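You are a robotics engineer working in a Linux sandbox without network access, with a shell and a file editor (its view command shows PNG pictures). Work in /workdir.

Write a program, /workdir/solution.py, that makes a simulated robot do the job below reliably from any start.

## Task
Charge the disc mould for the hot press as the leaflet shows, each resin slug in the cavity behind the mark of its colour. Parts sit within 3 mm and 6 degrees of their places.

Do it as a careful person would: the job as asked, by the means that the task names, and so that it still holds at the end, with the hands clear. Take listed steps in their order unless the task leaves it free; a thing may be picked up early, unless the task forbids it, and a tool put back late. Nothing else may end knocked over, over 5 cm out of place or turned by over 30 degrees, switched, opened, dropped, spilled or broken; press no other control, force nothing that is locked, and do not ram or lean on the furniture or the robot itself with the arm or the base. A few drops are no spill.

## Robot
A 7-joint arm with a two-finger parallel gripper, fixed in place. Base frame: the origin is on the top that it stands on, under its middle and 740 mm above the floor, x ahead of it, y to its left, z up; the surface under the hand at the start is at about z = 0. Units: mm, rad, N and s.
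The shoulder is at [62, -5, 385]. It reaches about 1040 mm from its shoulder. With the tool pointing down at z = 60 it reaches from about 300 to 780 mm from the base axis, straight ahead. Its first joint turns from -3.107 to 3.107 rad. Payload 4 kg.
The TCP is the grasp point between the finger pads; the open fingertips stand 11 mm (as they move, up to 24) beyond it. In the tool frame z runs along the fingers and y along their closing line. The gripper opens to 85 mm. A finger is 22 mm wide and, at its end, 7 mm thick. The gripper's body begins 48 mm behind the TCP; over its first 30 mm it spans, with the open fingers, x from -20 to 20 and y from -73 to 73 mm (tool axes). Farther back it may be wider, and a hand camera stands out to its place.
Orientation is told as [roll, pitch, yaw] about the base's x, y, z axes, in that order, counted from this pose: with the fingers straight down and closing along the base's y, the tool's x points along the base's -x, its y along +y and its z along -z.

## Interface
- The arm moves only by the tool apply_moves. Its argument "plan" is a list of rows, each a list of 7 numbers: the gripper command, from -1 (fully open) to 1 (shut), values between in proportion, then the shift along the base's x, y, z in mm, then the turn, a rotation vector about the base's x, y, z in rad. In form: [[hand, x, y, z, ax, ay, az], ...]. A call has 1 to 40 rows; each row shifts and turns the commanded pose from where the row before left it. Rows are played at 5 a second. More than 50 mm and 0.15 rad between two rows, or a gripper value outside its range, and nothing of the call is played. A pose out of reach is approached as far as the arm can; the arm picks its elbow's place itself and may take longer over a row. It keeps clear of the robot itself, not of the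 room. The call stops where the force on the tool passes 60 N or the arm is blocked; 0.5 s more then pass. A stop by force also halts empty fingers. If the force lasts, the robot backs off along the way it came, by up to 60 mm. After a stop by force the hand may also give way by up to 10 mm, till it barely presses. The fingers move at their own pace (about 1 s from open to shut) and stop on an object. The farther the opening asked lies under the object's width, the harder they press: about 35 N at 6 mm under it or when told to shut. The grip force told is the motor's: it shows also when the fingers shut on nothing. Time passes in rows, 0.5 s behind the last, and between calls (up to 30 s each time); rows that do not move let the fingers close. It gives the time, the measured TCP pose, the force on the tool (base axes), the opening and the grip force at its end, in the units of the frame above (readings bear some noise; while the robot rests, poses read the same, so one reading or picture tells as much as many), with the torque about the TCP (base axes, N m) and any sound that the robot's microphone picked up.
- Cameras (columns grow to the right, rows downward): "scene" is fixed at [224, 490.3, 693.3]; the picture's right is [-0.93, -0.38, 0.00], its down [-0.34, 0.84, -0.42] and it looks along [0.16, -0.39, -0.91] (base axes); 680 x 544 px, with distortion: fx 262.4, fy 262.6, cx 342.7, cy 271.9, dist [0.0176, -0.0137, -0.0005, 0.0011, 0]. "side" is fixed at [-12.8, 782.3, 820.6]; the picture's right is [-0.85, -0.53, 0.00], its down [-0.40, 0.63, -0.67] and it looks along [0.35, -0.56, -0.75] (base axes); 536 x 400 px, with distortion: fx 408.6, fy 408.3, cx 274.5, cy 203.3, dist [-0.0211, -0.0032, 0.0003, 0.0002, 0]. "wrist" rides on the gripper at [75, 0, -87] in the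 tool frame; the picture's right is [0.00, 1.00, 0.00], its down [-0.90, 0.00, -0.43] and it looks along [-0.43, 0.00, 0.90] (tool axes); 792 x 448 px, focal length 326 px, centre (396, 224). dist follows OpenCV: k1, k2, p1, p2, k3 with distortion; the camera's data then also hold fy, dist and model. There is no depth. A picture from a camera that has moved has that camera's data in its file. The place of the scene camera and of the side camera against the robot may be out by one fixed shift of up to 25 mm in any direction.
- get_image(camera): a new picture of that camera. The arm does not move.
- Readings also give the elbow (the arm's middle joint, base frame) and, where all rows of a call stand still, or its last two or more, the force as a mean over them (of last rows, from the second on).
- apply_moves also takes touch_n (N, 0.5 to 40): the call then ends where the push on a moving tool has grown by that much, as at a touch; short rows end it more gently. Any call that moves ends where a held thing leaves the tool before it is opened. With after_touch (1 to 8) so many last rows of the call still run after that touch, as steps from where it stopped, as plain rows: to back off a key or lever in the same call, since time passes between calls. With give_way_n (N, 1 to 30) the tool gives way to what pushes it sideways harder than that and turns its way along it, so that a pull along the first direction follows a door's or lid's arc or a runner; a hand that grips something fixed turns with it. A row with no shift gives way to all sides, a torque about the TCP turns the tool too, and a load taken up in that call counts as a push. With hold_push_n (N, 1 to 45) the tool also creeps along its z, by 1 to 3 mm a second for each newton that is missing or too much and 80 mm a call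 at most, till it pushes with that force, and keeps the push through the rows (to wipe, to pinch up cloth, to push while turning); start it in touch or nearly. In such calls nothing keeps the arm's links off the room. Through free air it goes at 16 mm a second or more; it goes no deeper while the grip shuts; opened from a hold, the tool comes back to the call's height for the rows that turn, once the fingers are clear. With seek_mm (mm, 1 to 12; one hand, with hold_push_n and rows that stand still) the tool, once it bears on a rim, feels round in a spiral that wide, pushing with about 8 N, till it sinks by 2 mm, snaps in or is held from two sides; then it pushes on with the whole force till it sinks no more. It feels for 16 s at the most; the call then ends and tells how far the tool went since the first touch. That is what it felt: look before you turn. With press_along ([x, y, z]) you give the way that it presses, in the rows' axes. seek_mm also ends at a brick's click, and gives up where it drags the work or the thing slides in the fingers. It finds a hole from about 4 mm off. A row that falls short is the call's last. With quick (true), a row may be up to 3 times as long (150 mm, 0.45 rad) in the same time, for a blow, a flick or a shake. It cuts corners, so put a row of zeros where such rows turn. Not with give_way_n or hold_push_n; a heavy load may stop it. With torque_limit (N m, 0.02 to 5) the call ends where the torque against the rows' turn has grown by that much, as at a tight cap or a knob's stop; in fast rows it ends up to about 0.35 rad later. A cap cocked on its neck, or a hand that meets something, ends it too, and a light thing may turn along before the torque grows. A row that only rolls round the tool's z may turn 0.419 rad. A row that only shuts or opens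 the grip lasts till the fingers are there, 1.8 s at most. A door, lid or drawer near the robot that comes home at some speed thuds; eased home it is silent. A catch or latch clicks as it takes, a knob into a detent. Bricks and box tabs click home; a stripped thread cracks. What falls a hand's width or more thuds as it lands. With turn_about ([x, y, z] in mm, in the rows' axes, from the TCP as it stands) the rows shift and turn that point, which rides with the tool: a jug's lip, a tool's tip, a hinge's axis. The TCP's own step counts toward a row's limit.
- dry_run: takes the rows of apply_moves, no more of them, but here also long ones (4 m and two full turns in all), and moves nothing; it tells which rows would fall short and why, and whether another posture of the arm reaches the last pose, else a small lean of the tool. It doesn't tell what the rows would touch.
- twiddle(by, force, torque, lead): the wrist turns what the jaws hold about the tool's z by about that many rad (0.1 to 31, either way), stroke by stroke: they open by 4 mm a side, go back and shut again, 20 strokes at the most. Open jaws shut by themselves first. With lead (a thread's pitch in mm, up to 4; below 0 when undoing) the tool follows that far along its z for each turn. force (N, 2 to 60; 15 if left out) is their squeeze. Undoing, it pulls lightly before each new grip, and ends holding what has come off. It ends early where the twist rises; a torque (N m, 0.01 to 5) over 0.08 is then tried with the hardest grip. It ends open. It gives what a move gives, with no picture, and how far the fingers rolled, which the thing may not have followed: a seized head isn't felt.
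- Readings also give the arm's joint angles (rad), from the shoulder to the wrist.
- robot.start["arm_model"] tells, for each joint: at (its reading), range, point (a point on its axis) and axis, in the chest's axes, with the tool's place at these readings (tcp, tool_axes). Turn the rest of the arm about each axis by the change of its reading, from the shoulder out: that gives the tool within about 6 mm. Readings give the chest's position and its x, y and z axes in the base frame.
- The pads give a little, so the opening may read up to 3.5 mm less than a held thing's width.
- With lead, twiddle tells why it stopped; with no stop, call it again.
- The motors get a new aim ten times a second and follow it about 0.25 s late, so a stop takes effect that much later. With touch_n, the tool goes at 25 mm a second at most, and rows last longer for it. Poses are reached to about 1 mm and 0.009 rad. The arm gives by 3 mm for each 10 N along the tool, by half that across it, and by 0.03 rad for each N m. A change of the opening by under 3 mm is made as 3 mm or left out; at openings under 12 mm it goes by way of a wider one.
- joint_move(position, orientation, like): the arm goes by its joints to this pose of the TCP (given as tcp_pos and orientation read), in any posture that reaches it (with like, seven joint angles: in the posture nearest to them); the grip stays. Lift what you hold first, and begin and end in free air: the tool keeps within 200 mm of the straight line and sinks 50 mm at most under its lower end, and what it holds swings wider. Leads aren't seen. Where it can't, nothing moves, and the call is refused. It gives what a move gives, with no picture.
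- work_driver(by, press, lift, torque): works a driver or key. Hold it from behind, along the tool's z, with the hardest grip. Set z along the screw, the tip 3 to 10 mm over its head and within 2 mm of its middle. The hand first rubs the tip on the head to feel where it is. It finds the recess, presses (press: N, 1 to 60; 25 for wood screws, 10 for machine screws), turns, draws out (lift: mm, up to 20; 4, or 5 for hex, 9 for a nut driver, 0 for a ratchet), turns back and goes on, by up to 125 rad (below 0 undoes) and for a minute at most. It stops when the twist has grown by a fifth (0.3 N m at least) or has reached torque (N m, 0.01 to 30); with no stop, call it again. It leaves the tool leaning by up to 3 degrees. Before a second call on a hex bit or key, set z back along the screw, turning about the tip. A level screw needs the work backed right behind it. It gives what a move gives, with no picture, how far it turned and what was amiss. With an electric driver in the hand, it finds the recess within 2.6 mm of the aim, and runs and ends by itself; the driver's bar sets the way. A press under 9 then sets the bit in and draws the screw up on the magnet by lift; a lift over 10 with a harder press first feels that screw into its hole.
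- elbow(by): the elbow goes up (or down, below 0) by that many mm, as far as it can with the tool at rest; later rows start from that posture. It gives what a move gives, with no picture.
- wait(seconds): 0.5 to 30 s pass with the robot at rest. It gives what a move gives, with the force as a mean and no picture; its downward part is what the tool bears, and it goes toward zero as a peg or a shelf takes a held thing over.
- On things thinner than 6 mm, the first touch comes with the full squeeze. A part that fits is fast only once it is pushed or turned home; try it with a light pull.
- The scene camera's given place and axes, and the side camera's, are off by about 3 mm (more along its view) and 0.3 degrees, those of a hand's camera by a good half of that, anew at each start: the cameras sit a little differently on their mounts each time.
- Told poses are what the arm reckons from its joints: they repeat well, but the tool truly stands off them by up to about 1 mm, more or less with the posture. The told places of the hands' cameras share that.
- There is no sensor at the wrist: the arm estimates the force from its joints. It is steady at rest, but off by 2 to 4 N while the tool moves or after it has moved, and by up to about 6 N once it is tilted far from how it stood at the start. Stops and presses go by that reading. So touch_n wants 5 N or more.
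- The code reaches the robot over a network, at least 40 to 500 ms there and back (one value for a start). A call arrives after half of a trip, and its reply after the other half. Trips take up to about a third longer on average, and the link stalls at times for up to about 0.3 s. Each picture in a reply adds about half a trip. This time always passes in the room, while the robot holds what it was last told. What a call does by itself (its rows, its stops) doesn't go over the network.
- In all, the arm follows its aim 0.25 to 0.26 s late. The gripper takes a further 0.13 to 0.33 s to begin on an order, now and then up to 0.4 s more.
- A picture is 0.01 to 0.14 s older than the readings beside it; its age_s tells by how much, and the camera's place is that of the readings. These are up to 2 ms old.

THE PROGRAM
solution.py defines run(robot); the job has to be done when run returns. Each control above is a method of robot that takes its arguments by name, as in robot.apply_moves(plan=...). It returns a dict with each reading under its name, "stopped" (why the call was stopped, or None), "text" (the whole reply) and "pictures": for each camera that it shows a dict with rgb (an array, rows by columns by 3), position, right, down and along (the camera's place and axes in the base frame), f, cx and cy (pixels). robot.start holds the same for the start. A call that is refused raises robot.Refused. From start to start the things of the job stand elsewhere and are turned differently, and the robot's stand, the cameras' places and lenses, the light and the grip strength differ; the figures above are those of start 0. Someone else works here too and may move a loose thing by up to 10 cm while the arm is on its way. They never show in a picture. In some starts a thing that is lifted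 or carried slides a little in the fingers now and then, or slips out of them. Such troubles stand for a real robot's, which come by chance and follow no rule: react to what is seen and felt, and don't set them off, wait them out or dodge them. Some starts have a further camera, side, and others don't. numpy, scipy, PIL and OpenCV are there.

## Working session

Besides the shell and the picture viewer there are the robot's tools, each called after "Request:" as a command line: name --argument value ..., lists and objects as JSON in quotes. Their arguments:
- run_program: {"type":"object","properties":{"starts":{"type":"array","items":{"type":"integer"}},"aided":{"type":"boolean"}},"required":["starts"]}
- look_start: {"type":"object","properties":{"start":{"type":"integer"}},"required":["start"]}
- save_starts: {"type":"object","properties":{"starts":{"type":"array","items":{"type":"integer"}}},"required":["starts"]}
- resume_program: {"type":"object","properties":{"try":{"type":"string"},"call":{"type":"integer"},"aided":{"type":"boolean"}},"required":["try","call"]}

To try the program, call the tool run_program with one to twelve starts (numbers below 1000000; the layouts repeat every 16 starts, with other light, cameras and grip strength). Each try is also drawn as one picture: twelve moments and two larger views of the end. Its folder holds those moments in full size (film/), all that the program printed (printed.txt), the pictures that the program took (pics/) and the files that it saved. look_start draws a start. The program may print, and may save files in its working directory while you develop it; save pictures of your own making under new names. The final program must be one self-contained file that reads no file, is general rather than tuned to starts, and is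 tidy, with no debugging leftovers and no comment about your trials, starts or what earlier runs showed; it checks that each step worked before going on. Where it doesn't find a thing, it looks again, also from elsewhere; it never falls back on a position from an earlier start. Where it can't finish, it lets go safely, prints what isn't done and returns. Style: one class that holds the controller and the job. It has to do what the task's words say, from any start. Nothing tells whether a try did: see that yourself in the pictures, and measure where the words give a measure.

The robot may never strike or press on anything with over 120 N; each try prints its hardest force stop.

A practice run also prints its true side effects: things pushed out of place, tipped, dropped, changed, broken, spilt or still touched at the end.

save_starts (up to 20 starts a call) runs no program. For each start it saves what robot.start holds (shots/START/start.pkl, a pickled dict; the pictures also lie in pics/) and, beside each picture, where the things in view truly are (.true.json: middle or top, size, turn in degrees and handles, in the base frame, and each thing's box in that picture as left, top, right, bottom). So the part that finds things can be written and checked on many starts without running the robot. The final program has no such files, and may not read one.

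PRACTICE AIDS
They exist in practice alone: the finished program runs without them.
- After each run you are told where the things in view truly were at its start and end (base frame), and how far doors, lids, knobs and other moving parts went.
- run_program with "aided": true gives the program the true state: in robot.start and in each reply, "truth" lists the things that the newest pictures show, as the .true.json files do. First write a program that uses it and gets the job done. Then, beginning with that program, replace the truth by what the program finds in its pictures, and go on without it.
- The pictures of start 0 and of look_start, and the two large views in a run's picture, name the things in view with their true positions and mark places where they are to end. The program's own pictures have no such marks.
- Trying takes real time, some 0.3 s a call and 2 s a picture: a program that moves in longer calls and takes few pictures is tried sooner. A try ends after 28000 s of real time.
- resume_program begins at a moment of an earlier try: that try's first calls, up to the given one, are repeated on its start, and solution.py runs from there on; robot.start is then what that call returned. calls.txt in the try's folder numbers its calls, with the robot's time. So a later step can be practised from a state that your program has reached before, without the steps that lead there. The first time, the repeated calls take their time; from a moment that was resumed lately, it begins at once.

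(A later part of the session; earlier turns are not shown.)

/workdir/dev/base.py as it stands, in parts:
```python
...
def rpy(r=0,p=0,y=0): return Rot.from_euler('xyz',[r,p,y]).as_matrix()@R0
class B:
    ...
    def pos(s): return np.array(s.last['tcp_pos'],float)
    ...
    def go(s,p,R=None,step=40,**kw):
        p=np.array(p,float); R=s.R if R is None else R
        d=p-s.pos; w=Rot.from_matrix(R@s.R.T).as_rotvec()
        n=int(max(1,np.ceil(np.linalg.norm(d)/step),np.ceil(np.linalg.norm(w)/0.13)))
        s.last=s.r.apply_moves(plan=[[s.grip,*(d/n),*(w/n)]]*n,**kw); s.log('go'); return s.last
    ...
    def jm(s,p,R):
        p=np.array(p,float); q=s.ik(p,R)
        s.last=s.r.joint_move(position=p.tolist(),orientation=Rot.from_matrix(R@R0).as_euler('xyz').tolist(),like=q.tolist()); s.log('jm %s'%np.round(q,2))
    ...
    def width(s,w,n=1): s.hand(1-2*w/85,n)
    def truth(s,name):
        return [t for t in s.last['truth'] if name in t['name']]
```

Request:
run_program --starts '[2]'

```text
start 2: the program ran to its end; ended at 65 s after 57 calls; force stops 0; side effects: none; picture: runs/006_start2/film.png
truly, at the start (base frame, mm): mould bolster middle [330.0, 200.0, 46.0], turned -90.0 degrees; brass liner plate middle [208.0, -93.0, 21.0], turned -84.0 degrees; cavity block middle [295.0, -84.0, 33.0], turned -84.0 degrees; pressure plate middle [381.0, -75.0, 25.0], turned -84.0 degrees; yellow resin slug middle [309.0, 447.0, 16.0], turned -90.0 degrees; mould punch middle [371.0, 624.0, 19.0], turned -84.0 degrees; black resin slug middle [309.0, 579.0, 16.0], turned -90.0 degrees; mould punch middle [381.0, 513.0, 23.0], turned -90.0 degrees; green resin slug middle [309.0, 381.0, 16.0], turned -90.0 degrees; mould punch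 middle [381.0, 447.0, 23.0], turned -90.0 degrees; blue resin slug middle [296.0, 511.0, 16.0], turned -76.0 degrees; mould punch middle [504.0, 675.0, 15.0], turned 67.0 degrees; charge board middle [345.0, 480.0, 4.0], turned -90.0 degrees
truly, at the end (base frame, mm): mould bolster middle [330.0, 200.0, 46.0], turned -90.0 degrees; brass liner plate middle [208.0, -93.0, 21.0], turned -84.0 degrees; cavity block middle [295.0, -84.0, 33.0], turned -84.0 degrees; pressure plate middle [381.0, -75.0, 25.0], turned -84.0 degrees; yellow resin slug middle [309.0, 447.0, 16.0], turned -90.0 degrees; mould punch middle [371.0, 624.0, 19.0], turned -84.0 degrees; black resin slug middle [309.0, 579.0, 16.0], turned -90.0 degrees; mould punch middle [381.0, 513.0, 23.0], turned -90.0 degrees; green resin slug middle [309.0, 381.0, 16.0], turned -90.0 degrees; mould punch middle [381.0, 447.0, 23.0], turned -90.0 degrees; blue resin slug middle [296.0, 511.0, 16.0], turned -76.0 degrees; mould punch middle [504.0, 675.0, 15.0], turned 67.0 degrees; disc mould leaflet middle [556.0, 176.0, 133.0], turned -93.0 degrees; charge board middle [345.0, 480.0, 4.0], turned -90.0 degrees; plate board middle [295.0, -84.0, 10.0], turned -84.0 degrees
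 0.  0. -0.] [ 353  288  -13 1261   14  251  522] [0.0, -1.5, -0.5]
down [ 0.2  0.2 -0.6] [-2.  0. -0.] [ 354  320  -12 1268   17  213  520] [-0.1, -2.0, 0.5]
up [ 0.3  0.4 19.3] [ 0.  0. -0.] [ 351  289  -15 1260   17  251  520] [-0.2, -0.2, -0.4]
down [ 0.2  0.  -1. ] [-2.  0. -0.] [ 352  320  -14 1268   20  213  517] [0.4, -0.4, 0.6]
up [-0.2 -0.1 19.7] [ 0.  0. -0.] [ 349  288  -18 1261   20  251  517] [-0.1, 0.2, 0.0]
down [ 0.5  0.1 -0.9] [-2.  0. -0.] [ 351  320  -16 1268   23  213  514] [0.8, -0.6, 0.4]
up [ 0.1 -0.3 19.9] [ 0.  0. -0.] [ 347  288  -20 1261   23  251  514] [0.1, 0.7, 0.5]
down [ 0.1 -0.1 -0.7] [ 0.  0. -0.] [ 349  320  -18 1268   26  213  511] [0.6, 0.1, 0.8]
rest [ 0.3  0.  -0.4] [ 0.  0. -0.] [ 349  319  -18 1268   26  213  511] [0.6, 0.2, 0.7]
rest [ 0.3  0.  -0.4] [ 0.  0. -0.] [ 349  319  -18 1268   26  213  511] [0.5, 0.1, 0.8]
rest [ 0.3  0.  -0.4] [ 0.  0. -0.] [ 349  319  -18 1268   26  213  511] [0.5, 0.2, 0.8]
dn 3 [ 0.1 -0.3 -3.7] [-2.  0. -0.] [ 349  325  -18 1269   27  207  511] [-1.1, 0.1, 1.3]
dn 6 [ 0.2 -0.1 -6.2] [ 0.  0. -0.] [ 349  329  -17 1270   27  202  510] [-1.2, -0.5, 0.2]
dn 9 [ 0.2  0.  -9.6] [ 0.  0. -0.] [ 350  334  -17 1271   28  195  510] [-0.7, -0.9, 0.0]
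dn 12 [  0.5   0.1 -12.1] [ 0.  0. -0.] [ 350  338  -17 1271   28  191  510] [0.4, -0.6, 0.7]
dn 15 [  0.3   0.  -15.6] [ 0.  0. -0.] [ 350  344  -16 1273   29  184  509] [0.1, -0.6, 0.8]
dn 18 [  0.4   0.2 -18.2] [ 0.  0. -0.] [ 351  348  -16 1273   29  179  509] [-1.6, -0.1, 0.8]
dn 21 [  0.2  -0.2 -21.6] [ 0.  0. -0.] [ 351  354  -15 1274   30  173  508] [-0.1, -0.6, 0.7]
dn 24 [  0.1   0.  -24.3] [ 0.  0. -0.] [ 351  358  -15 1275   30  168  508] [-0.7, -0.3, 1.0]
dn 27 [  0.6   0.1 -27.1] [ 0.  0. -0.] [ 352  363  -15 1275   30  162  507] [-1.0, -0.7, 1.3]
dn 30 [  0.4   0.  -30.4] [ 0.  0. -0.] [ 352  368  -14 1276   31  157  507] [-0.6, -1.1, 0.1]
dn 33 [  0.4  -0.2 -33.2] [ 0.  0. -0.] [ 353  373  -14 1276   31  151  506] [-0.6, -0.9, 0.6]
dn 36 [  0.2   0.2 -36.4] [ 0.  0. -0.] [ 353  378  -13 1277   32  146  506] [-0.5, -0.5, 0.0]
clock: 65.0
tcp_pos: [330.2, 200.2, 103.6]
orientation: [0.0, 0.0, -1.571]
ft_force: [-0.5, -0.5, 0.0]
torque: [0.16, -0.22, 0.12]
grip_width: 85.2
grip_force: 0.0
joint angles: [0.616, 0.66, -0.023, 2.229, 0.056, 0.255, 0.883]
elbow: [273.0, 144.0, 716.9]
joints allow a turn about the tool's z of: [5.236, -3.316]
chest position: [0.1, -0.1, 384.9]
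chest axes: [[1.0, 0.0, 0.0], [0.0, 1.0, 0.0], [0.0, 0.0, 1.0]]
```

```bash
cd /workdir; cat $(ls -d runs/*|tail -1)/printed.txt | cut -c1-200 | head -38
```

```text
jm [ 0.63  0.29 -0.    2.1   0.    0.76  0.94] 3.8 [329.8, 199.9, 250.3] [-0.002, 0.0, -1.573] F [0.5, -0.4, 1.1] T [0.05, 0.05, 0.11] w 85.2 0.0 None  [0.623, 0.29, -0.012, 2.094, 0.005, 0.759, 0.93]
go 5.0 [330.4, 200.0, 139.4] [-0.002, -0.002, -1.571] F [0.4, -0.4, 0.9] T [-0.05, 0.03, 0.07] w 85.2 0.1 None  [0.62, 0.559, -0.016, 2.211, 0.023, 0.374, 0.915]
y 0.3 [ 0.4  0.2 -0.4] [ 0.  0. -0.] [ 356  319   -9 1268   13  213  524] [0.8, -0.6, 0.9]
y 0.6 [ 0.4  0.2 -0.3] [ 0.  0. -0.] [ 356  319   -9 1268   13  213  524] [0.8, -0.6, 0.9]
y 0.9 [ 0.4  0.2 -0.4] [ 0.  0. -0.] [ 356  319   -9 1268   13  213  524] [0.7, -0.6, 0.9]
y 1.2 [ 0.3  1.7 -0.5] [ 0.  0. -0.] [ 358  320   -9 1266   13  214  522] [0.7, -1.6, 0.8]
y 1.5 [ 0.3  1.6 -0.5] [ 0.  0. -0.] [ 358  320   -9 1267   13  214  522] [0.7, -1.7, 0.8]
y 1.8 [ 0.3  1.6 -0.5] [ 0.  0. -0.] [ 358  320   -9 1266   13  214  522] [0.6, -1.6, 0.7]
y 2.1 [ 0.3  1.6 -0.5] [ 0.  0. -0.] [ 358  320   -9 1266   13  214  522] [0.7, -1.7, 0.8]
y 2.4 [ 0.8  2.4 -0.4] [ 0.  0. -0.] [ 359  320   -9 1265   13  215  522] [0.3, -0.8, 1.1]
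y 2.1 [ 0.8  2.3 -0.5] [ 0.  0. -0.] [ 359  320   -9 1265   13  215  522] [0.3, -0.8, 1.1]
y 1.8 [ 0.1  1.4 -0.4] [ 0.  0. -0.] [ 358  320   -9 1267   13  214  522] [-0.2, -0.6, 0.7]
y 1.5 [ 0.1  1.5 -0.3] [ 0.  0. -0.] [ 358  320   -9 1266   13  214  522] [-0.2, -0.6, 0.6]
y 1.2 [ 0.1  1.5 -0.4] [ 0.  0. -0.] [ 358  320   -9 1266   13  214  522] [-0.3, -0.5, 0.7]
y 0.9 [ 0.1  1.5 -0.4] [ 0.  0. -0.] [ 358  320   -9 1266   13  214  522] [-0.2, -0.5, 0.8]
y 0.6 [ 0.3  0.2 -0.6] [ 0.  0. -0.] [ 355  320  -10 1268   14  213  524] [-0.3, 0.0, 0.2]
y 0.3 [ 0.4  0.3 -0.4] [ 0.  0. -0.] [ 356  319  -10 1268   14  213  523] [-0.4, 0.0, 0.1]
y -0.0 [ 0.3  0.3 -0.5] [ 0.  0. -0.] [ 356  320  -10 1268   14  213  524] [-0.3, 0.0, 0.2]
yaw 0.002 [ 0.3  0.3 -0.5] [ 0.  0. -0.] [ 356  320  -10 1268   14  213  523] [-0.3, -0.1, 0.2]
yaw 0.004 [ 0.3  0.3 -0.5] [0. 0. 9.] [ 355  320  -11 1268   16  213  527] [0.0, 0.7, 0.5]
yaw 0.006 [ 0.3  0.3 -0.5] [0. 0. 9.] [ 355  320  -11 1268   16  213  527] [-0.1, 0.8, 0.6]
yaw 0.008 [ 0.3  0.3 -0.5] [0. 0. 9.] [ 355  320  -11 1268   16  213  527] [-0.1, 0.8, 0.6]
yaw 0.010 [ 0.3  0.3 -0.5] [0. 0. 9.] [ 355  320  -11 1268   16  213  527] [0.0, 0.7, 0.6]
yaw 0.012 [ 0.3  0.3 -0.5] [0. 0. 9.] [ 355  320  -11 1268   16  213  527] [0.0, 0.8, 0.5]
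yaw 0.014 [ 0.3  0.3 -0.5] [ 0.  0. 18.] [ 354  320  -12 1268   18  213  530] [0.0, 0.0, 1.1]
yaw 0.016 [ 0.3  0.3 -0.6] [ 0.  0. 18.] [ 354  320  -12 1268   18  213  530] [0.0, 0.0, 1.1]
yaw 0.014 [ 0.3  0.3 -0.5] [ 0.  0. 18.] [ 354  320  -12 1268   18  213  530] [0.1, 0.1, 1.1]
yaw 0.012 [ 0.3  0.3 -0.6] [ 0.  0. 18.] [ 354  320  -12 1268   18  213  530] [0.0, 0.1, 1.0]
yaw 0.010 [ 0.3  0.3 -0.6] [0. 0. 9.] [ 355  320  -11 1268   16  213  526] [-0.2, 0.6, 0.9]
yaw 0.008 [ 0.3  0.4 -0.6] [0. 0. 9.] [ 354  320  -11 1268   16  213  526] [-0.2, 0.6, 0.8]
yaw 0.006 [ 0.3  0.3 -0.6] [0. 0. 9.] [ 354  320  -11 1268   16  213  526] [-0.2, 0.6, 0.8]
yaw 0.004 [ 0.3  0.3 -0.6] [0. 0. 9.] [ 354  320  -11 1268   16  213  526] [-0.2, 0.6, 0.8]
yaw 0.002 [ 0.3  0.3 -0.6] [0. 0. 9.] [ 354  320  -11 1268   16  213  526] [-0.2, 0.6, 0.8]
yaw 0.000 [ 0.3  0.3 -0.6] [ 0.  0. -0.] [ 355  320  -10 1268   14  213  523] [0.5, 0.7, 0.8]
up [ 0.  -0.1 19.4] [ 0.  0. -0.] [ 353  288  -13 1261   14  251  522] [0.0, -1.5, -0.5]
down [ 0.2  0.2 -0.6] [-2.  0. -0.] [ 354  320  -12 1268   17  213  520] [-0.1, -2.0, 0.5]
up [ 0.3  0.4 19.3] [ 0.  0. -0.] [ 351  289  -15 1260   17  251  520] [-0.2, -0.2, -0.4]
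down [ 0.2  0.  -1. ] [-2.  0. -0.] [ 352  320  -14 1268   20  213  517] [0.4, -0.4, 0.6]
```

```bash
cd /workdir; cat dev/base.py > solution.py; cat >> solution.py <<'E'
def run(robot):
    b=B(robot); b.log=lambda *a:None
    data=[]; truth={}
    def snap(tag):
        r=robot.get_image(camera='wrist'); data.append(dict(tag=tag,pic=r['pictures']['wrist'],truth=r['truth'],width=b.last['grip_width'],tcp=b.last['tcp_pos'],ori=b.last['orientation']))
        for t in r['truth']: truth[(t['name'],*t['centre'])]=t
    b.go([b.pos[0],b.pos[1],max(370,b.pos[2])])
    h=np.pi/2
    S=[((400,150,340),2*h,0),((400,-150,310),2*h,0),((330,-130,310),-h,0),((330,150,310),-h,0),((330,400,310),-h,0),((330,580,290),-h,-0.3),((420,500,300),2*h,0),((300,420,310),h,0)]
    for i,(p,y,t) in enumerate(S):
        R=rpy(0,t,y+0)@np.eye(3) if t==0 else Rot.from_rotvec([-t,0,0]).as_matrix()@rpy(0,0,y)
        if i==0: b.jm(p,R)
        else: b.go(p,R)
        print(i,np.round(b.pos-p),b.last['joint angles'])
        snap('survey')
    things=[t for t in truth.values() if 'slug' in t['name'] or 'punch' in t['name']]
    things.sort(key=lambda t:-(t['tilt']>0)*2-(t['centre'][2]in(15,8))-0.5*('black' in t['name']))
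    b.width(50)
    for t in things[:3]:
        c=np.array(t['centre']); az=np.arctan2(c[1],c[0]-60); rad=np.hypot(c[1],c[0]-60)
        tilt=np.arcsin(max(0,rad-670)/400); R=Rot.from_rotvec(np.array([np.sin(az),-np.cos(az),0])*tilt).as_matrix()@rpy(0,0,az-np.pi)
        b.go(c-R[:,2]*180,R); b.go(c-R[:,2]*110,R); snap(('close',t['name'],t['centre'])); b.go(c-R[:,2]*60,R); snap(('close',t['name'],t['centre'])); b.go(c-R[:,2]*180,R)
    pickle.dump(dict(views=data,truth=list(truth.values()),start={k:v for k,v in robot.start.items() if k!='pictures'}),open('data.pkl','wb'))
E
```

```text
(no output)
```

Request:
run_program --starts '[16,17,18,19,20,21,22,23]' --aided true

```text
start 16: the program ran to its end; ended at 63 s after 36 calls; force stops 0; side effects: none; picture: runs/007_start16/film.png
truly, at the start (base frame, mm): mould bolster middle [330.0, 200.0, 46.0], turned -90.0 degrees; brass liner plate middle [219.0, -98.0, 21.0], turned -76.0 degrees; cavity block middle [304.0, -76.0, 33.0], turned -76.0 degrees; pressure plate middle [388.0, -54.0, 25.0], turned -76.0 degrees; yellow resin slug middle [309.0, 447.0, 16.0], turned -90.0 degrees; mould punch middle [394.0, 639.0, 16.0], turned -27.0 degrees; black resin slug middle [309.0, 579.0, 16.0], turned -90.0 degrees; mould punch middle [381.0, 513.0, 23.0], turned -90.0 degrees; green resin slug middle [309.0, 381.0, 16.0], turned -90.0 degrees; mould punch middle [381.0, 447.0, 23.0], turned -90.0 degrees; blue resin slug middle [322.0, 528.0, 16.0], turned 129.0 degrees; mould punch middle [381.0, 381.0, 23.0], turned -90.0 degrees; charge board middle [345.0, 480.0, 4.0], turned -90.0 degrees; disc mould leaflet middle [563.0, 186.0, 133.0], turned -90.0 degrees
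truly, at the end (base frame, mm): mould bolster middle [330.0, 200.0, 46.0], turned -90.0 degrees; brass liner plate middle [219.0, -98.0, 21.0], turned -76.0 degrees; cavity block middle [304.0, -76.0, 33.0], turned -76.0 degrees; pressure plate middle [388.0, -54.0, 25.0], turned -76.0 degrees; yellow resin slug middle [351.0, 420.0, 16.0], turned -91.0 degrees; mould punch middle [394.0, 639.0, 16.0], turned -27.0 degrees; black resin slug middle [309.0, 579.0, 16.0], turned -90.0 degrees; mould punch middle [381.0, 513.0, 23.0], turned -90.0 degrees; green resin slug middle [309.0, 381.0, 16.0], turned -90.0 degrees; mould punch middle [381.0, 447.0, 23.0], turned -90.0 degrees; blue resin slug middle [322.0, 528.0, 16.0], turned 129.0 degrees; mould punch middle [381.0, 381.0, 23.0], turned -90.0 degrees; charge board middle [345.0, 480.0, 4.0], turned -90.0 degrees; disc mould leaflet middle [563.0, 186.0, 133.0], turned -90.0 degrees
0 [ 0. -0. -0.] [0.435, 0.222, 0.026, 1.831, -0.005, 1.089, -0.403]
1 [0. 1. 1.] [-0.194, 0.257, 0.278, 1.897, -0.084, 0.997, 0.504]
2 [-0. -0. -0.] [-0.393, 0.105, 0.063, 2.091, -0.003, 0.944, 2.025]
3 [ 1. -1.  1.] [0.188, 0.145, -0.349, 2.051, 0.059, 0.956, 1.005]
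4 [-1. -0. -1.] [0.717, 0.531, -0.407, 1.52, 0.223, 1.136, 0.398]
5 [-0.  1.  1.] [0.843, 0.74, -0.431, 1.258, 0.206, 0.925, 0.34]
6 [-0. -0. -0.] [0.956, 0.813, 0.024, 0.967, -0.014, 1.356, -0.937]
7 [-1.  1.  0.] [1.304, 0.508, 0.393, 1.532, -0.208, 1.141, -2.438]

start 17: the program ran to its end; ended at 52 s after 36 calls; force stops 0; side effects: none; picture: runs/007_start17/film.png
truly, at the start (base frame, mm): mould bolster middle [280.0, 200.0, 46.0], turned -90.0 degrees; brass liner plate middle [185.0, -68.0, 21.0], turned -98.0 degrees; cavity block middle [271.0, -80.0, 33.0], turned -98.0 degrees; pressure plate middle [357.0, -92.0, 25.0], turned -98.0 degrees; yellow resin slug middle [259.0, 447.0, 16.0], turned -90.0 degrees; mould punch middle [359.0, 629.0, 16.0], turned -4.0 degrees; black resin slug middle [267.0, 609.0, 16.0], turned -112.0 degrees; mould punch middle [331.0, 513.0, 23.0], turned -90.0 degrees; green resin slug middle [259.0, 381.0, 16.0], turned -90.0 degrees; mould punch middle [331.0, 447.0, 23.0], turned -90.0 degrees; blue resin slug middle [259.0, 513.0, 16.0], turned -90.0 degrees; mould punch middle [480.0, 501.0, 15.0], turned 23.0 degrees; charge board middle [295.0, 480.0, 4.0], turned -90.0 degrees; disc mould leaflet middle [530.0, 231.0, 133.0], turned -91.0 degrees
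truly, at the end (base frame, mm): mould bolster middle [280.0, 200.0, 46.0], turned -90.0 degrees; brass liner plate middle [185.0, -68.0, 21.0], turned -98.0 degrees; cavity block middle [271.0, -80.0, 33.0], turned -98.0 degrees; pressure plate middle [357.0, -92.0, 25.0], turned -98.0 degrees; yellow resin slug middle [259.0, 447.0, 16.0], turned -90.0 degrees; mould punch middle [359.0, 629.0, 16.0], turned -4.0 degrees; black resin slug middle [267.0, 609.0, 16.0], turned -112.0 degrees; mould punch middle [331.0, 513.0, 23.0], turned -90.0 degrees; green resin slug middle [259.0, 381.0, 16.0], turned -90.0 degrees; mould punch middle [331.0, 447.0, 23.0], turned -90.0 degrees; blue resin slug middle [259.0, 513.0, 16.0], turned -90.0 degrees; mould punch middle [480.0, 501.0, 15.0], turned 23.0 degrees; charge board middle [295.0, 480.0, 4.0], turned -90.0 degrees
0 [-0. -1.  0.] [0.442, 0.218, 0.04, 1.834, -0.012, 1.086, -0.398]
1 [ 0.  1. -0.] [-0.183, 0.26, 0.288, 1.899, -0.082, 0.993, 0.51]
2 [-0.  0.  0.] [-0.384, 0.101, 0.075, 2.094, -0.009, 0.944, 2.03]
3 [ 0. -0.  0.] [0.197, 0.143, -0.344, 2.056, 0.061, 0.951, 0.993]
4 [ 0.  1. -1.] [0.721, 0.538, -0.405, 1.508, 0.223, 1.147, 0.408]
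5 [-0.  0.  0.] [0.833, 0.737, -0.436, 1.274, 0.195, 0.906, 0.351]
6 [ 0. -0. -0.] [0.96, 0.815, 0.03, 0.962, -0.017, 1.36, -0.939]
7 [-0.  0.  1.] [1.3, 0.504, 0.396, 1.536, -0.218, 1.138, -2.433]

start 18: the program ran to its end; ended at 67 s after 36 calls; force stops 0; side effects: none; picture: runs/007_start18/film.png
truly, at the start (base frame, mm): mould bolster middle [330.0, 200.0, 46.0], turned -90.0 degrees; brass liner plate middle [208.0, -93.0, 21.0], turned -84.0 degrees; cavity block middle [295.0, -84.0, 33.0], turned -84.0 degrees; pressure plate middle [381.0, -75.0, 25.0], turned -84.0 degrees; yellow resin slug middle [309.0, 447.0, 16.0], turned -90.0 degrees; mould punch middle [370.0, 624.0, 19.0], turned -84.0 degrees; black resin slug middle [309.0, 579.0, 16.0], turned -90.0 degrees; mould punch middle [381.0, 513.0, 23.0], turned -90.0 degrees; green resin slug middle [309.0, 381.0, 16.0], turned -90.0 degrees; mould punch middle [381.0, 447.0, 23.0], turned -90.0 degrees; blue resin slug middle [296.0, 511.0, 16.0], turned -76.0 degrees; mould punch middle [504.0, 675.0, 15.0], turned 67.0 degrees; charge board middle [345.0, 480.0, 4.0], turned -90.0 degrees
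truly, at the end (base frame, mm): mould bolster middle [330.0, 200.0, 46.0], turned -90.0 degrees; brass liner plate middle [208.0, -93.0, 21.0], turned -84.0 degrees; cavity block middle [295.0, -84.0, 33.0], turned -84.0 degrees; pressure plate middle [381.0, -75.0, 25.0], turned -84.0 degrees; yellow resin slug middle [309.0, 447.0, 16.0], turned -90.0 degrees; mould punch middle [370.0, 624.0, 19.0], turned -84.0 degrees; black resin slug middle [309.0, 579.0, 16.0], turned -90.0 degrees; mould punch middle [381.0, 513.0, 23.0], turned -90.0 degrees; green resin slug middle [309.0, 381.0, 16.0], turned -90.0 degrees; mould punch middle [381.0, 447.0, 23.0], turned -90.0 degrees; blue resin slug middle [296.0, 511.0, 16.0], turned -76.0 degrees; mould punch middle [504.0, 675.0, 15.0], turned 67.0 degrees; charge board middle [345.0, 480.0, 4.0], turned -90.0 degrees
0 [-0.  0.  0.] [0.438, 0.22, 0.03, 1.833, -0.007, 1.086, -0.403]
1 [ 1.  0. -0.] [-0.192, 0.26, 0.281, 1.899, -0.087, 0.993, 0.515]
2 [-1.  0. -0.] [-0.391, 0.099, 0.068, 2.096, -0.007, 0.941, 2.028]
3 [-0. -2. -0.] [0.187, 0.143, -0.349, 2.056, 0.058, 0.953, 1.007]
4 [-1.  1. -1.] [0.721, 0.538, -0.408, 1.508, 0.223, 1.148, 0.401]
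5 [ 0. -0.  1.] [0.843, 0.74, -0.431, 1.26, 0.208, 0.923, 0.339]
6 [-0.  1. -0.] [0.956, 0.813, 0.023, 0.963, -0.016, 1.354, -0.937]
7 [0. 0. 0.] [1.297, 0.506, 0.391, 1.534, -0.211, 1.14, -2.435]

start 19: the program ran to its end; ended at 57 s after 36 calls; force stops 0; side effects: none; picture: runs/007_start19/film.png
truly, at the start (base frame, mm): mould bolster middle [330.0, 250.0, 46.0], turned -90.0 degrees; brass liner plate middle [228.0, -2.0, 21.0], turned -90.0 degrees; cavity block middle [315.0, -2.0, 33.0], turned -90.0 degrees; pressure plate middle [402.0, -2.0, 25.0], turned -90.0 degrees; yellow resin slug middle [309.0, 497.0, 16.0], turned -90.0 degrees; mould punch middle [410.0, 626.0, 23.0], turned 44.0 degrees; black resin slug middle [309.0, 629.0, 16.0], turned -90.0 degrees; mould punch middle [381.0, 563.0, 23.0], turned -90.0 degrees; green resin slug middle [309.0, 431.0, 16.0], turned -90.0 degrees; mould punch middle [381.0, 497.0, 23.0], turned -90.0 degrees; blue resin slug middle [324.0, 581.0, 16.0], turned 60.0 degrees; mould punch middle [234.0, 672.0, 15.0], turned -50.0 degrees; charge board middle [345.0, 530.0, 4.0], turned -90.0 degrees; disc mould leaflet middle [570.0, 280.0, 133.0], turned -87.0 degrees
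truly, at the end (base frame, mm): mould bolster middle [330.0, 250.0, 46.0], turned -90.0 degrees; brass liner plate middle [228.0, -2.0, 21.0], turned -90.0 degrees; cavity block middle [315.0, -2.0, 33.0], turned -90.0 degrees; pressure plate middle [402.0, -2.0, 25.0], turned -90.0 degrees; yellow resin slug middle [309.0, 497.0, 16.0], turned -90.0 degrees; mould punch middle [410.0, 626.0, 23.0], turned 44.0 degrees; black resin slug middle [309.0, 629.0, 16.0], turned -90.0 degrees; mould punch middle [381.0, 563.0, 23.0], turned -90.0 degrees; green resin slug middle [309.0, 431.0, 16.0], turned -90.0 degrees; mould punch middle [381.0, 497.0, 23.0], turned -90.0 degrees; blue resin slug middle [324.0, 581.0, 16.0], turned 60.0 degrees; mould punch middle [234.0, 672.0, 15.0], turned -50.0 degrees; charge board middle [345.0, 530.0, 4.0], turned -90.0 degrees; disc mould leaflet middle [570.0, 280.0, 133.0], turned -87.0 degrees
0 [ 0. -0. -1.] [0.417, 0.225, 0.007, 1.831, -0.002, 1.087, -0.41]
1 [ 0. -0.  0.] [-0.215, 0.262, 0.258, 1.892, -0.079, 1.0, 0.506]
2 [-0.  2. -0.] [-0.412, 0.103, 0.044, 2.093, -0.009, 0.946, 2.033]
3 [ 1. -2.  1.] [0.168, 0.141, -0.368, 2.056, 0.063, 0.949, 1.0]
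4 [-0.  0. -1.] [0.705, 0.539, -0.424, 1.508, 0.23, 1.15, 0.394]
5 [ 0. -0.  1.] [0.831, 0.74, -0.449, 1.265, 0.218, 0.918, 0.333]
6 [0. 0. 0.] [0.949, 0.822, 0.009, 0.946, -0.005, 1.374, -0.942]
7 [-0.  1. -1.] [1.297, 0.506, 0.379, 1.536, -0.197, 1.133, -2.447]

start 20: the program ran to its end; ended at 55 s after 36 calls; force stops 0; side effects: none; picture: runs/007_start20/film.png
truly, at the start (base frame, mm): mould bolster middle [330.0, 150.0, 46.0], turned -90.0 degrees; brass liner plate middle [215.0, -122.0, 21.0], turned -93.0 degrees; cavity block middle [302.0, -126.0, 33.0], turned -93.0 degrees; pressure plate middle [389.0, -130.0, 25.0], turned -93.0 degrees; yellow resin slug middle [309.0, 397.0, 16.0], turned -90.0 degrees; mould punch middle [311.0, 573.0, 19.0], turned -155.0 degrees; black resin slug middle [316.0, 514.0, 16.0], turned 25.0 degrees; mould punch middle [381.0, 463.0, 23.0], turned -90.0 degrees; green resin slug middle [309.0, 331.0, 16.0], turned -90.0 degrees; mould punch middle [381.0, 397.0, 23.0], turned -90.0 degrees; blue resin slug middle [309.0, 463.0, 16.0], turned -90.0 degrees; mould punch middle [549.0, 570.0, 15.0], turned -73.0 degrees; disc mould leaflet middle [542.0, 111.0, 133.0], turned -89.0 degrees
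truly, at the end (base frame, mm): mould bolster middle [330.0, 150.0, 46.0], turned -90.0 degrees; brass liner plate middle [215.0, -122.0, 21.0], turned -93.0 degrees; cavity block middle [302.0, -126.0, 33.0], turned -93.0 degrees; pressure plate middle [389.0, -130.0, 25.0], turned -93.0 degrees; yellow resin slug middle [309.0, 397.0, 16.0], turned -90.0 degrees; mould punch middle [311.0, 573.0, 19.0], turned -155.0 degrees; black resin slug middle [316.0, 514.0, 16.0], turned 25.0 degrees; mould punch middle [381.0, 463.0, 23.0], turned -90.0 degrees; green resin slug middle [309.0, 331.0, 16.0], turned -90.0 degrees; mould punch middle [381.0, 397.0, 23.0], turned -90.0 degrees; blue resin slug middle [309.0, 463.0, 16.0], turned -90.0 degrees; mould punch middle [549.0, 570.0, 15.0], turned -73.0 degrees; charge board middle [345.0, 430.0, 4.0], turned -90.0 degrees
0 [ 0. -0. -0.] [0.379, 0.225, -0.04, 1.826, 0.012, 1.091, -0.421]
1 [-1.  1.  0.] [-0.199, 0.258, 0.276, 1.899, -0.087, 0.997, 0.513]
2 [ 0. -1.  0.] [-0.4, 0.101, 0.063, 2.093, -0.01, 0.942, 2.035]
3 [1. 0. 0.] [0.187, 0.147, -0.351, 2.053, 0.058, 0.955, 1.004]
4 [-0.  0.  0.] [0.714, 0.534, -0.408, 1.51, 0.222, 1.147, 0.407]
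5 [-0. -0.  0.] [0.845, 0.738, -0.431, 1.265, 0.209, 0.918, 0.335]
6 [0. 1. 1.] [0.955, 0.82, 0.021, 0.944, -0.014, 1.374, -0.932]
7 [-0. -1.  0.] [1.307, 0.506, 0.396, 1.536, -0.204, 1.141, -2.445]

start 21: the program ran to its end; ended at 55 s after 36 calls; force stops 0; side effects: none; picture: runs/007_start21/film.png
truly, at the start (base frame, mm): mould bolster middle [330.0, 150.0, 46.0], turned -90.0 degrees; brass liner plate middle [231.0, -101.0, 21.0], turned -100.0 degrees; cavity block middle [317.0, -115.0, 33.0], turned -100.0 degrees; pressure plate middle [403.0, -130.0, 25.0], turned -100.0 degrees; yellow resin slug middle [309.0, 397.0, 16.0], turned -90.0 degrees; mould punch middle [426.0, 576.0, 16.0], turned -49.0 degrees; black resin slug middle [318.0, 559.0, 16.0], turned 145.0 degrees; mould punch middle [381.0, 463.0, 23.0], turned -90.0 degrees; green resin slug middle [309.0, 331.0, 16.0], turned -90.0 degrees; mould punch middle [381.0, 397.0, 23.0], turned -90.0 degrees; blue resin slug middle [305.0, 446.0, 16.0], turned -19.0 degrees; mould punch middle [553.0, 447.0, 15.0], turned -12.0 degrees; disc mould leaflet middle [575.0, 139.0, 133.0], turned -90.0 degrees; charge board middle [345.0, 430.0, 4.0], turned -90.0 degrees
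truly, at the end (base frame, mm): mould bolster middle [330.0, 150.0, 46.0], turned -90.0 degrees; brass liner plate middle [231.0, -101.0, 21.0], turned -100.0 degrees; cavity block middle [317.0, -115.0, 33.0], turned -100.0 degrees; pressure plate middle [403.0, -130.0, 25.0], turned -100.0 degrees; yellow resin slug middle [309.0, 397.0, 16.0], turned -90.0 degrees; mould punch middle [426.0, 576.0, 16.0], turned -49.0 degrees; black resin slug middle [318.0, 559.0, 16.0], turned 145.0 degrees; mould punch middle [381.0, 463.0, 23.0], turned -90.0 degrees; green resin slug middle [309.0, 331.0, 16.0], turned -90.0 degrees; mould punch middle [381.0, 397.0, 23.0], turned -90.0 degrees; blue resin slug middle [305.0, 446.0, 16.0], turned -19.0 degrees; mould punch middle [553.0, 447.0, 15.0], turned -12.0 degrees; charge board middle [345.0, 430.0, 4.0], turned -90.0 degrees
0 [-0.  0.  0.] [0.375, 0.225, -0.049, 1.827, 0.016, 1.091, -0.426]
1 [0. 1. 0.] [-0.209, 0.26, 0.258, 1.895, -0.079, 0.997, 0.497]
2 [ 0. -1. -0.] [-0.412, 0.105, 0.044, 2.091, -0.002, 0.942, 2.023]
3 [ 0. -0.  1.] [0.171, 0.145, -0.368, 2.053, 0.061, 0.956, 1.0]
4 [-1. -0. -1.] [0.709, 0.538, -0.422, 1.51, 0.23, 1.148, 0.396]
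5 [0. 0. 0.] [0.833, 0.742, -0.447, 1.267, 0.216, 0.915, 0.333]
6 [ 0. -1.  0.] [0.953, 0.819, 0.014, 0.951, -0.002, 1.372, -0.939]
7 [-1.  1.  0.] [1.295, 0.508, 0.38, 1.531, -0.202, 1.143, -2.445]

start 22: the program ran to its end; ended at 50 s after 36 calls; force stops 0; side effects: none; picture: runs/007_start22/film.png
truly, at the start (base frame, mm): mould bolster middle [280.0, 200.0, 46.0], turned -90.0 degrees; brass liner plate middle [192.0, -113.0, 21.0], turned -82.0 degrees; cavity block middle [278.0, -101.0, 33.0], turned -82.0 degrees; pressure plate middle [365.0, -89.0, 25.0], turned -82.0 degrees; yellow resin slug middle [259.0, 447.0, 16.0], turned -90.0 degrees; mould punch middle [331.0, 579.0, 23.0], turned -90.0 degrees; black resin slug middle [259.0, 579.0, 16.0], turned -90.0 degrees; mould punch middle [331.0, 513.0, 23.0], turned -90.0 degrees; green resin slug middle [259.0, 381.0, 16.0], turned -90.0 degrees; mould punch middle [331.0, 447.0, 23.0], turned -90.0 degrees; blue resin slug middle [259.0, 513.0, 16.0], turned -90.0 degrees; mould punch middle [169.0, 493.0, 15.0], turned -152.0 degrees; disc mould leaflet middle [525.0, 175.0, 133.0], turned -91.0 degrees
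truly, at the end (base frame, mm): mould bolster middle [280.0, 200.0, 46.0], turned -90.0 degrees; brass liner plate middle [192.0, -113.0, 21.0], turned -82.0 degrees; cavity block middle [278.0, -101.0, 33.0], turned -82.0 degrees; pressure plate middle [365.0, -89.0, 25.0], turned -82.0 degrees; yellow resin slug middle [259.0, 447.0, 16.0], turned -90.0 degrees; mould punch middle [331.0, 579.0, 23.0], turned -90.0 degrees; black resin slug middle [259.0, 579.0, 16.0], turned -90.0 degrees; mould punch middle [331.0, 513.0, 23.0], turned -90.0 degrees; green resin slug middle [259.0, 381.0, 16.0], turned -90.0 degrees; mould punch middle [331.0, 447.0, 23.0], turned -90.0 degrees; blue resin slug middle [259.0, 513.0, 16.0], turned -90.0 degrees; mould punch middle [169.0, 493.0, 15.0], turned -152.0 degrees; charge board middle [295.0, 480.0, 4.0], turned -90.0 degrees; disc mould leaflet middle [525.0, 175.0, 133.0], turned -91.0 degrees
0 [-0.  0. -0.] [0.428, 0.223, 0.019, 1.831, -0.005, 1.089, -0.405]
1 [-0. -0.  0.] [-0.204, 0.262, 0.271, 1.894, -0.084, 1.0, 0.511]
2 [0. 0. 0.] [-0.405, 0.103, 0.056, 2.093, -0.012, 0.944, 2.04]
3 [-1.  0.  0.] [0.185, 0.141, -0.363, 2.056, 0.066, 0.953, 0.986]
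4 [-0.  0. -0.] [0.709, 0.534, -0.419, 1.515, 0.227, 1.141, 0.398]
5 [ 0. -0.  0.] [0.831, 0.744, -0.447, 1.262, 0.209, 0.922, 0.344]
6 [-0.  0.  2.] [0.955, 0.822, 0.017, 0.942, -0.007, 1.379, -0.946]
7 [ 0. -0. -0.] [1.295, 0.503, 0.382, 1.539, -0.202, 1.131, -2.436]

start 23: the program ran to its end; ended at 54 s after 36 calls; force stops 0; side effects: none; picture: runs/007_start23/film.png
truly, at the start (base frame, mm): mould bolster middle [280.0, 200.0, 46.0], turned -90.0 degrees; brass liner plate middle [188.0, -113.0, 21.0], turned -98.0 degrees; cavity block middle [275.0, -126.0, 33.0], turned -98.0 degrees; pressure plate middle [361.0, -138.0, 25.0], turned -98.0 degrees; yellow resin slug middle [259.0, 447.0, 16.0], turned -90.0 degrees; mould punch middle [361.0, 599.0, 23.0], turned -114.0 degrees; black resin slug middle [259.0, 579.0, 16.0], turned -90.0 degrees; mould punch middle [331.0, 513.0, 23.0], turned -90.0 degrees; green resin slug middle [259.0, 381.0, 16.0], turned -90.0 degrees; mould punch middle [331.0, 447.0, 23.0], turned -90.0 degrees; blue resin slug middle [259.0, 513.0, 16.0], turned -90.0 degrees; mould punch middle [289.0, 690.0, 15.0], turned 147.0 degrees; disc mould leaflet middle [496.0, 243.0, 133.0], turned -93.0 degrees
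truly, at the end (base frame, mm): mould bolster middle [280.0, 200.0, 46.0], turned -90.0 degrees; brass liner plate middle [188.0, -113.0, 21.0], turned -98.0 degrees; cavity block middle [275.0, -126.0, 33.0], turned -98.0 degrees; pressure plate middle [361.0, -138.0, 25.0], turned -98.0 degrees; yellow resin slug middle [259.0, 447.0, 16.0], turned -90.0 degrees; mould punch middle [361.0, 599.0, 23.0], turned -114.0 degrees; black resin slug middle [259.0, 579.0, 16.0], turned -90.0 degrees; mould punch middle [331.0, 513.0, 23.0], turned -90.0 degrees; green resin slug middle [259.0, 381.0, 16.0], turned -90.0 degrees; mould punch middle [331.0, 447.0, 23.0], turned -90.0 degrees; blue resin slug middle [259.0, 513.0, 16.0], turned -90.0 degrees; mould punch middle [289.0, 690.0, 15.0], turned 147.0 degrees; charge board middle [295.0, 480.0, 4.0], turned -90.0 degrees; disc mould leaflet middle [496.0, 243.0, 133.0], turned -93.0 degrees
0 [0. 0. 0.] [0.405, 0.223, -0.012, 1.827, 0.007, 1.091, -0.421]
1 [ 0.  1. -0.] [-0.227, 0.262, 0.239, 1.895, -0.077, 0.997, 0.504]
2 [ 0. -0. -0.] [-0.431, 0.106, 0.028, 2.089, -0.005, 0.946, 2.028]
3 [-0.  0. -1.] [0.164, 0.148, -0.387, 2.054, 0.073, 0.953, 0.984]
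4 [-1. -0.  0.] [0.719, 0.534, -0.41, 1.508, 0.227, 1.154, 0.401]
5 [ 0. -0.  0.] [0.831, 0.737, -0.442, 1.274, 0.202, 0.906, 0.346]
6 [-0.  1. -0.] [0.958, 0.82, 0.024, 0.949, -0.012, 1.37, -0.941]
7 [-0.  1.  0.] [1.302, 0.513, 0.393, 1.524, -0.209, 1.152, -2.442]
```

```bash
cd /workdir; sed -i "/print(i,np.round/d" solution.py
```

```text
(no output)
```

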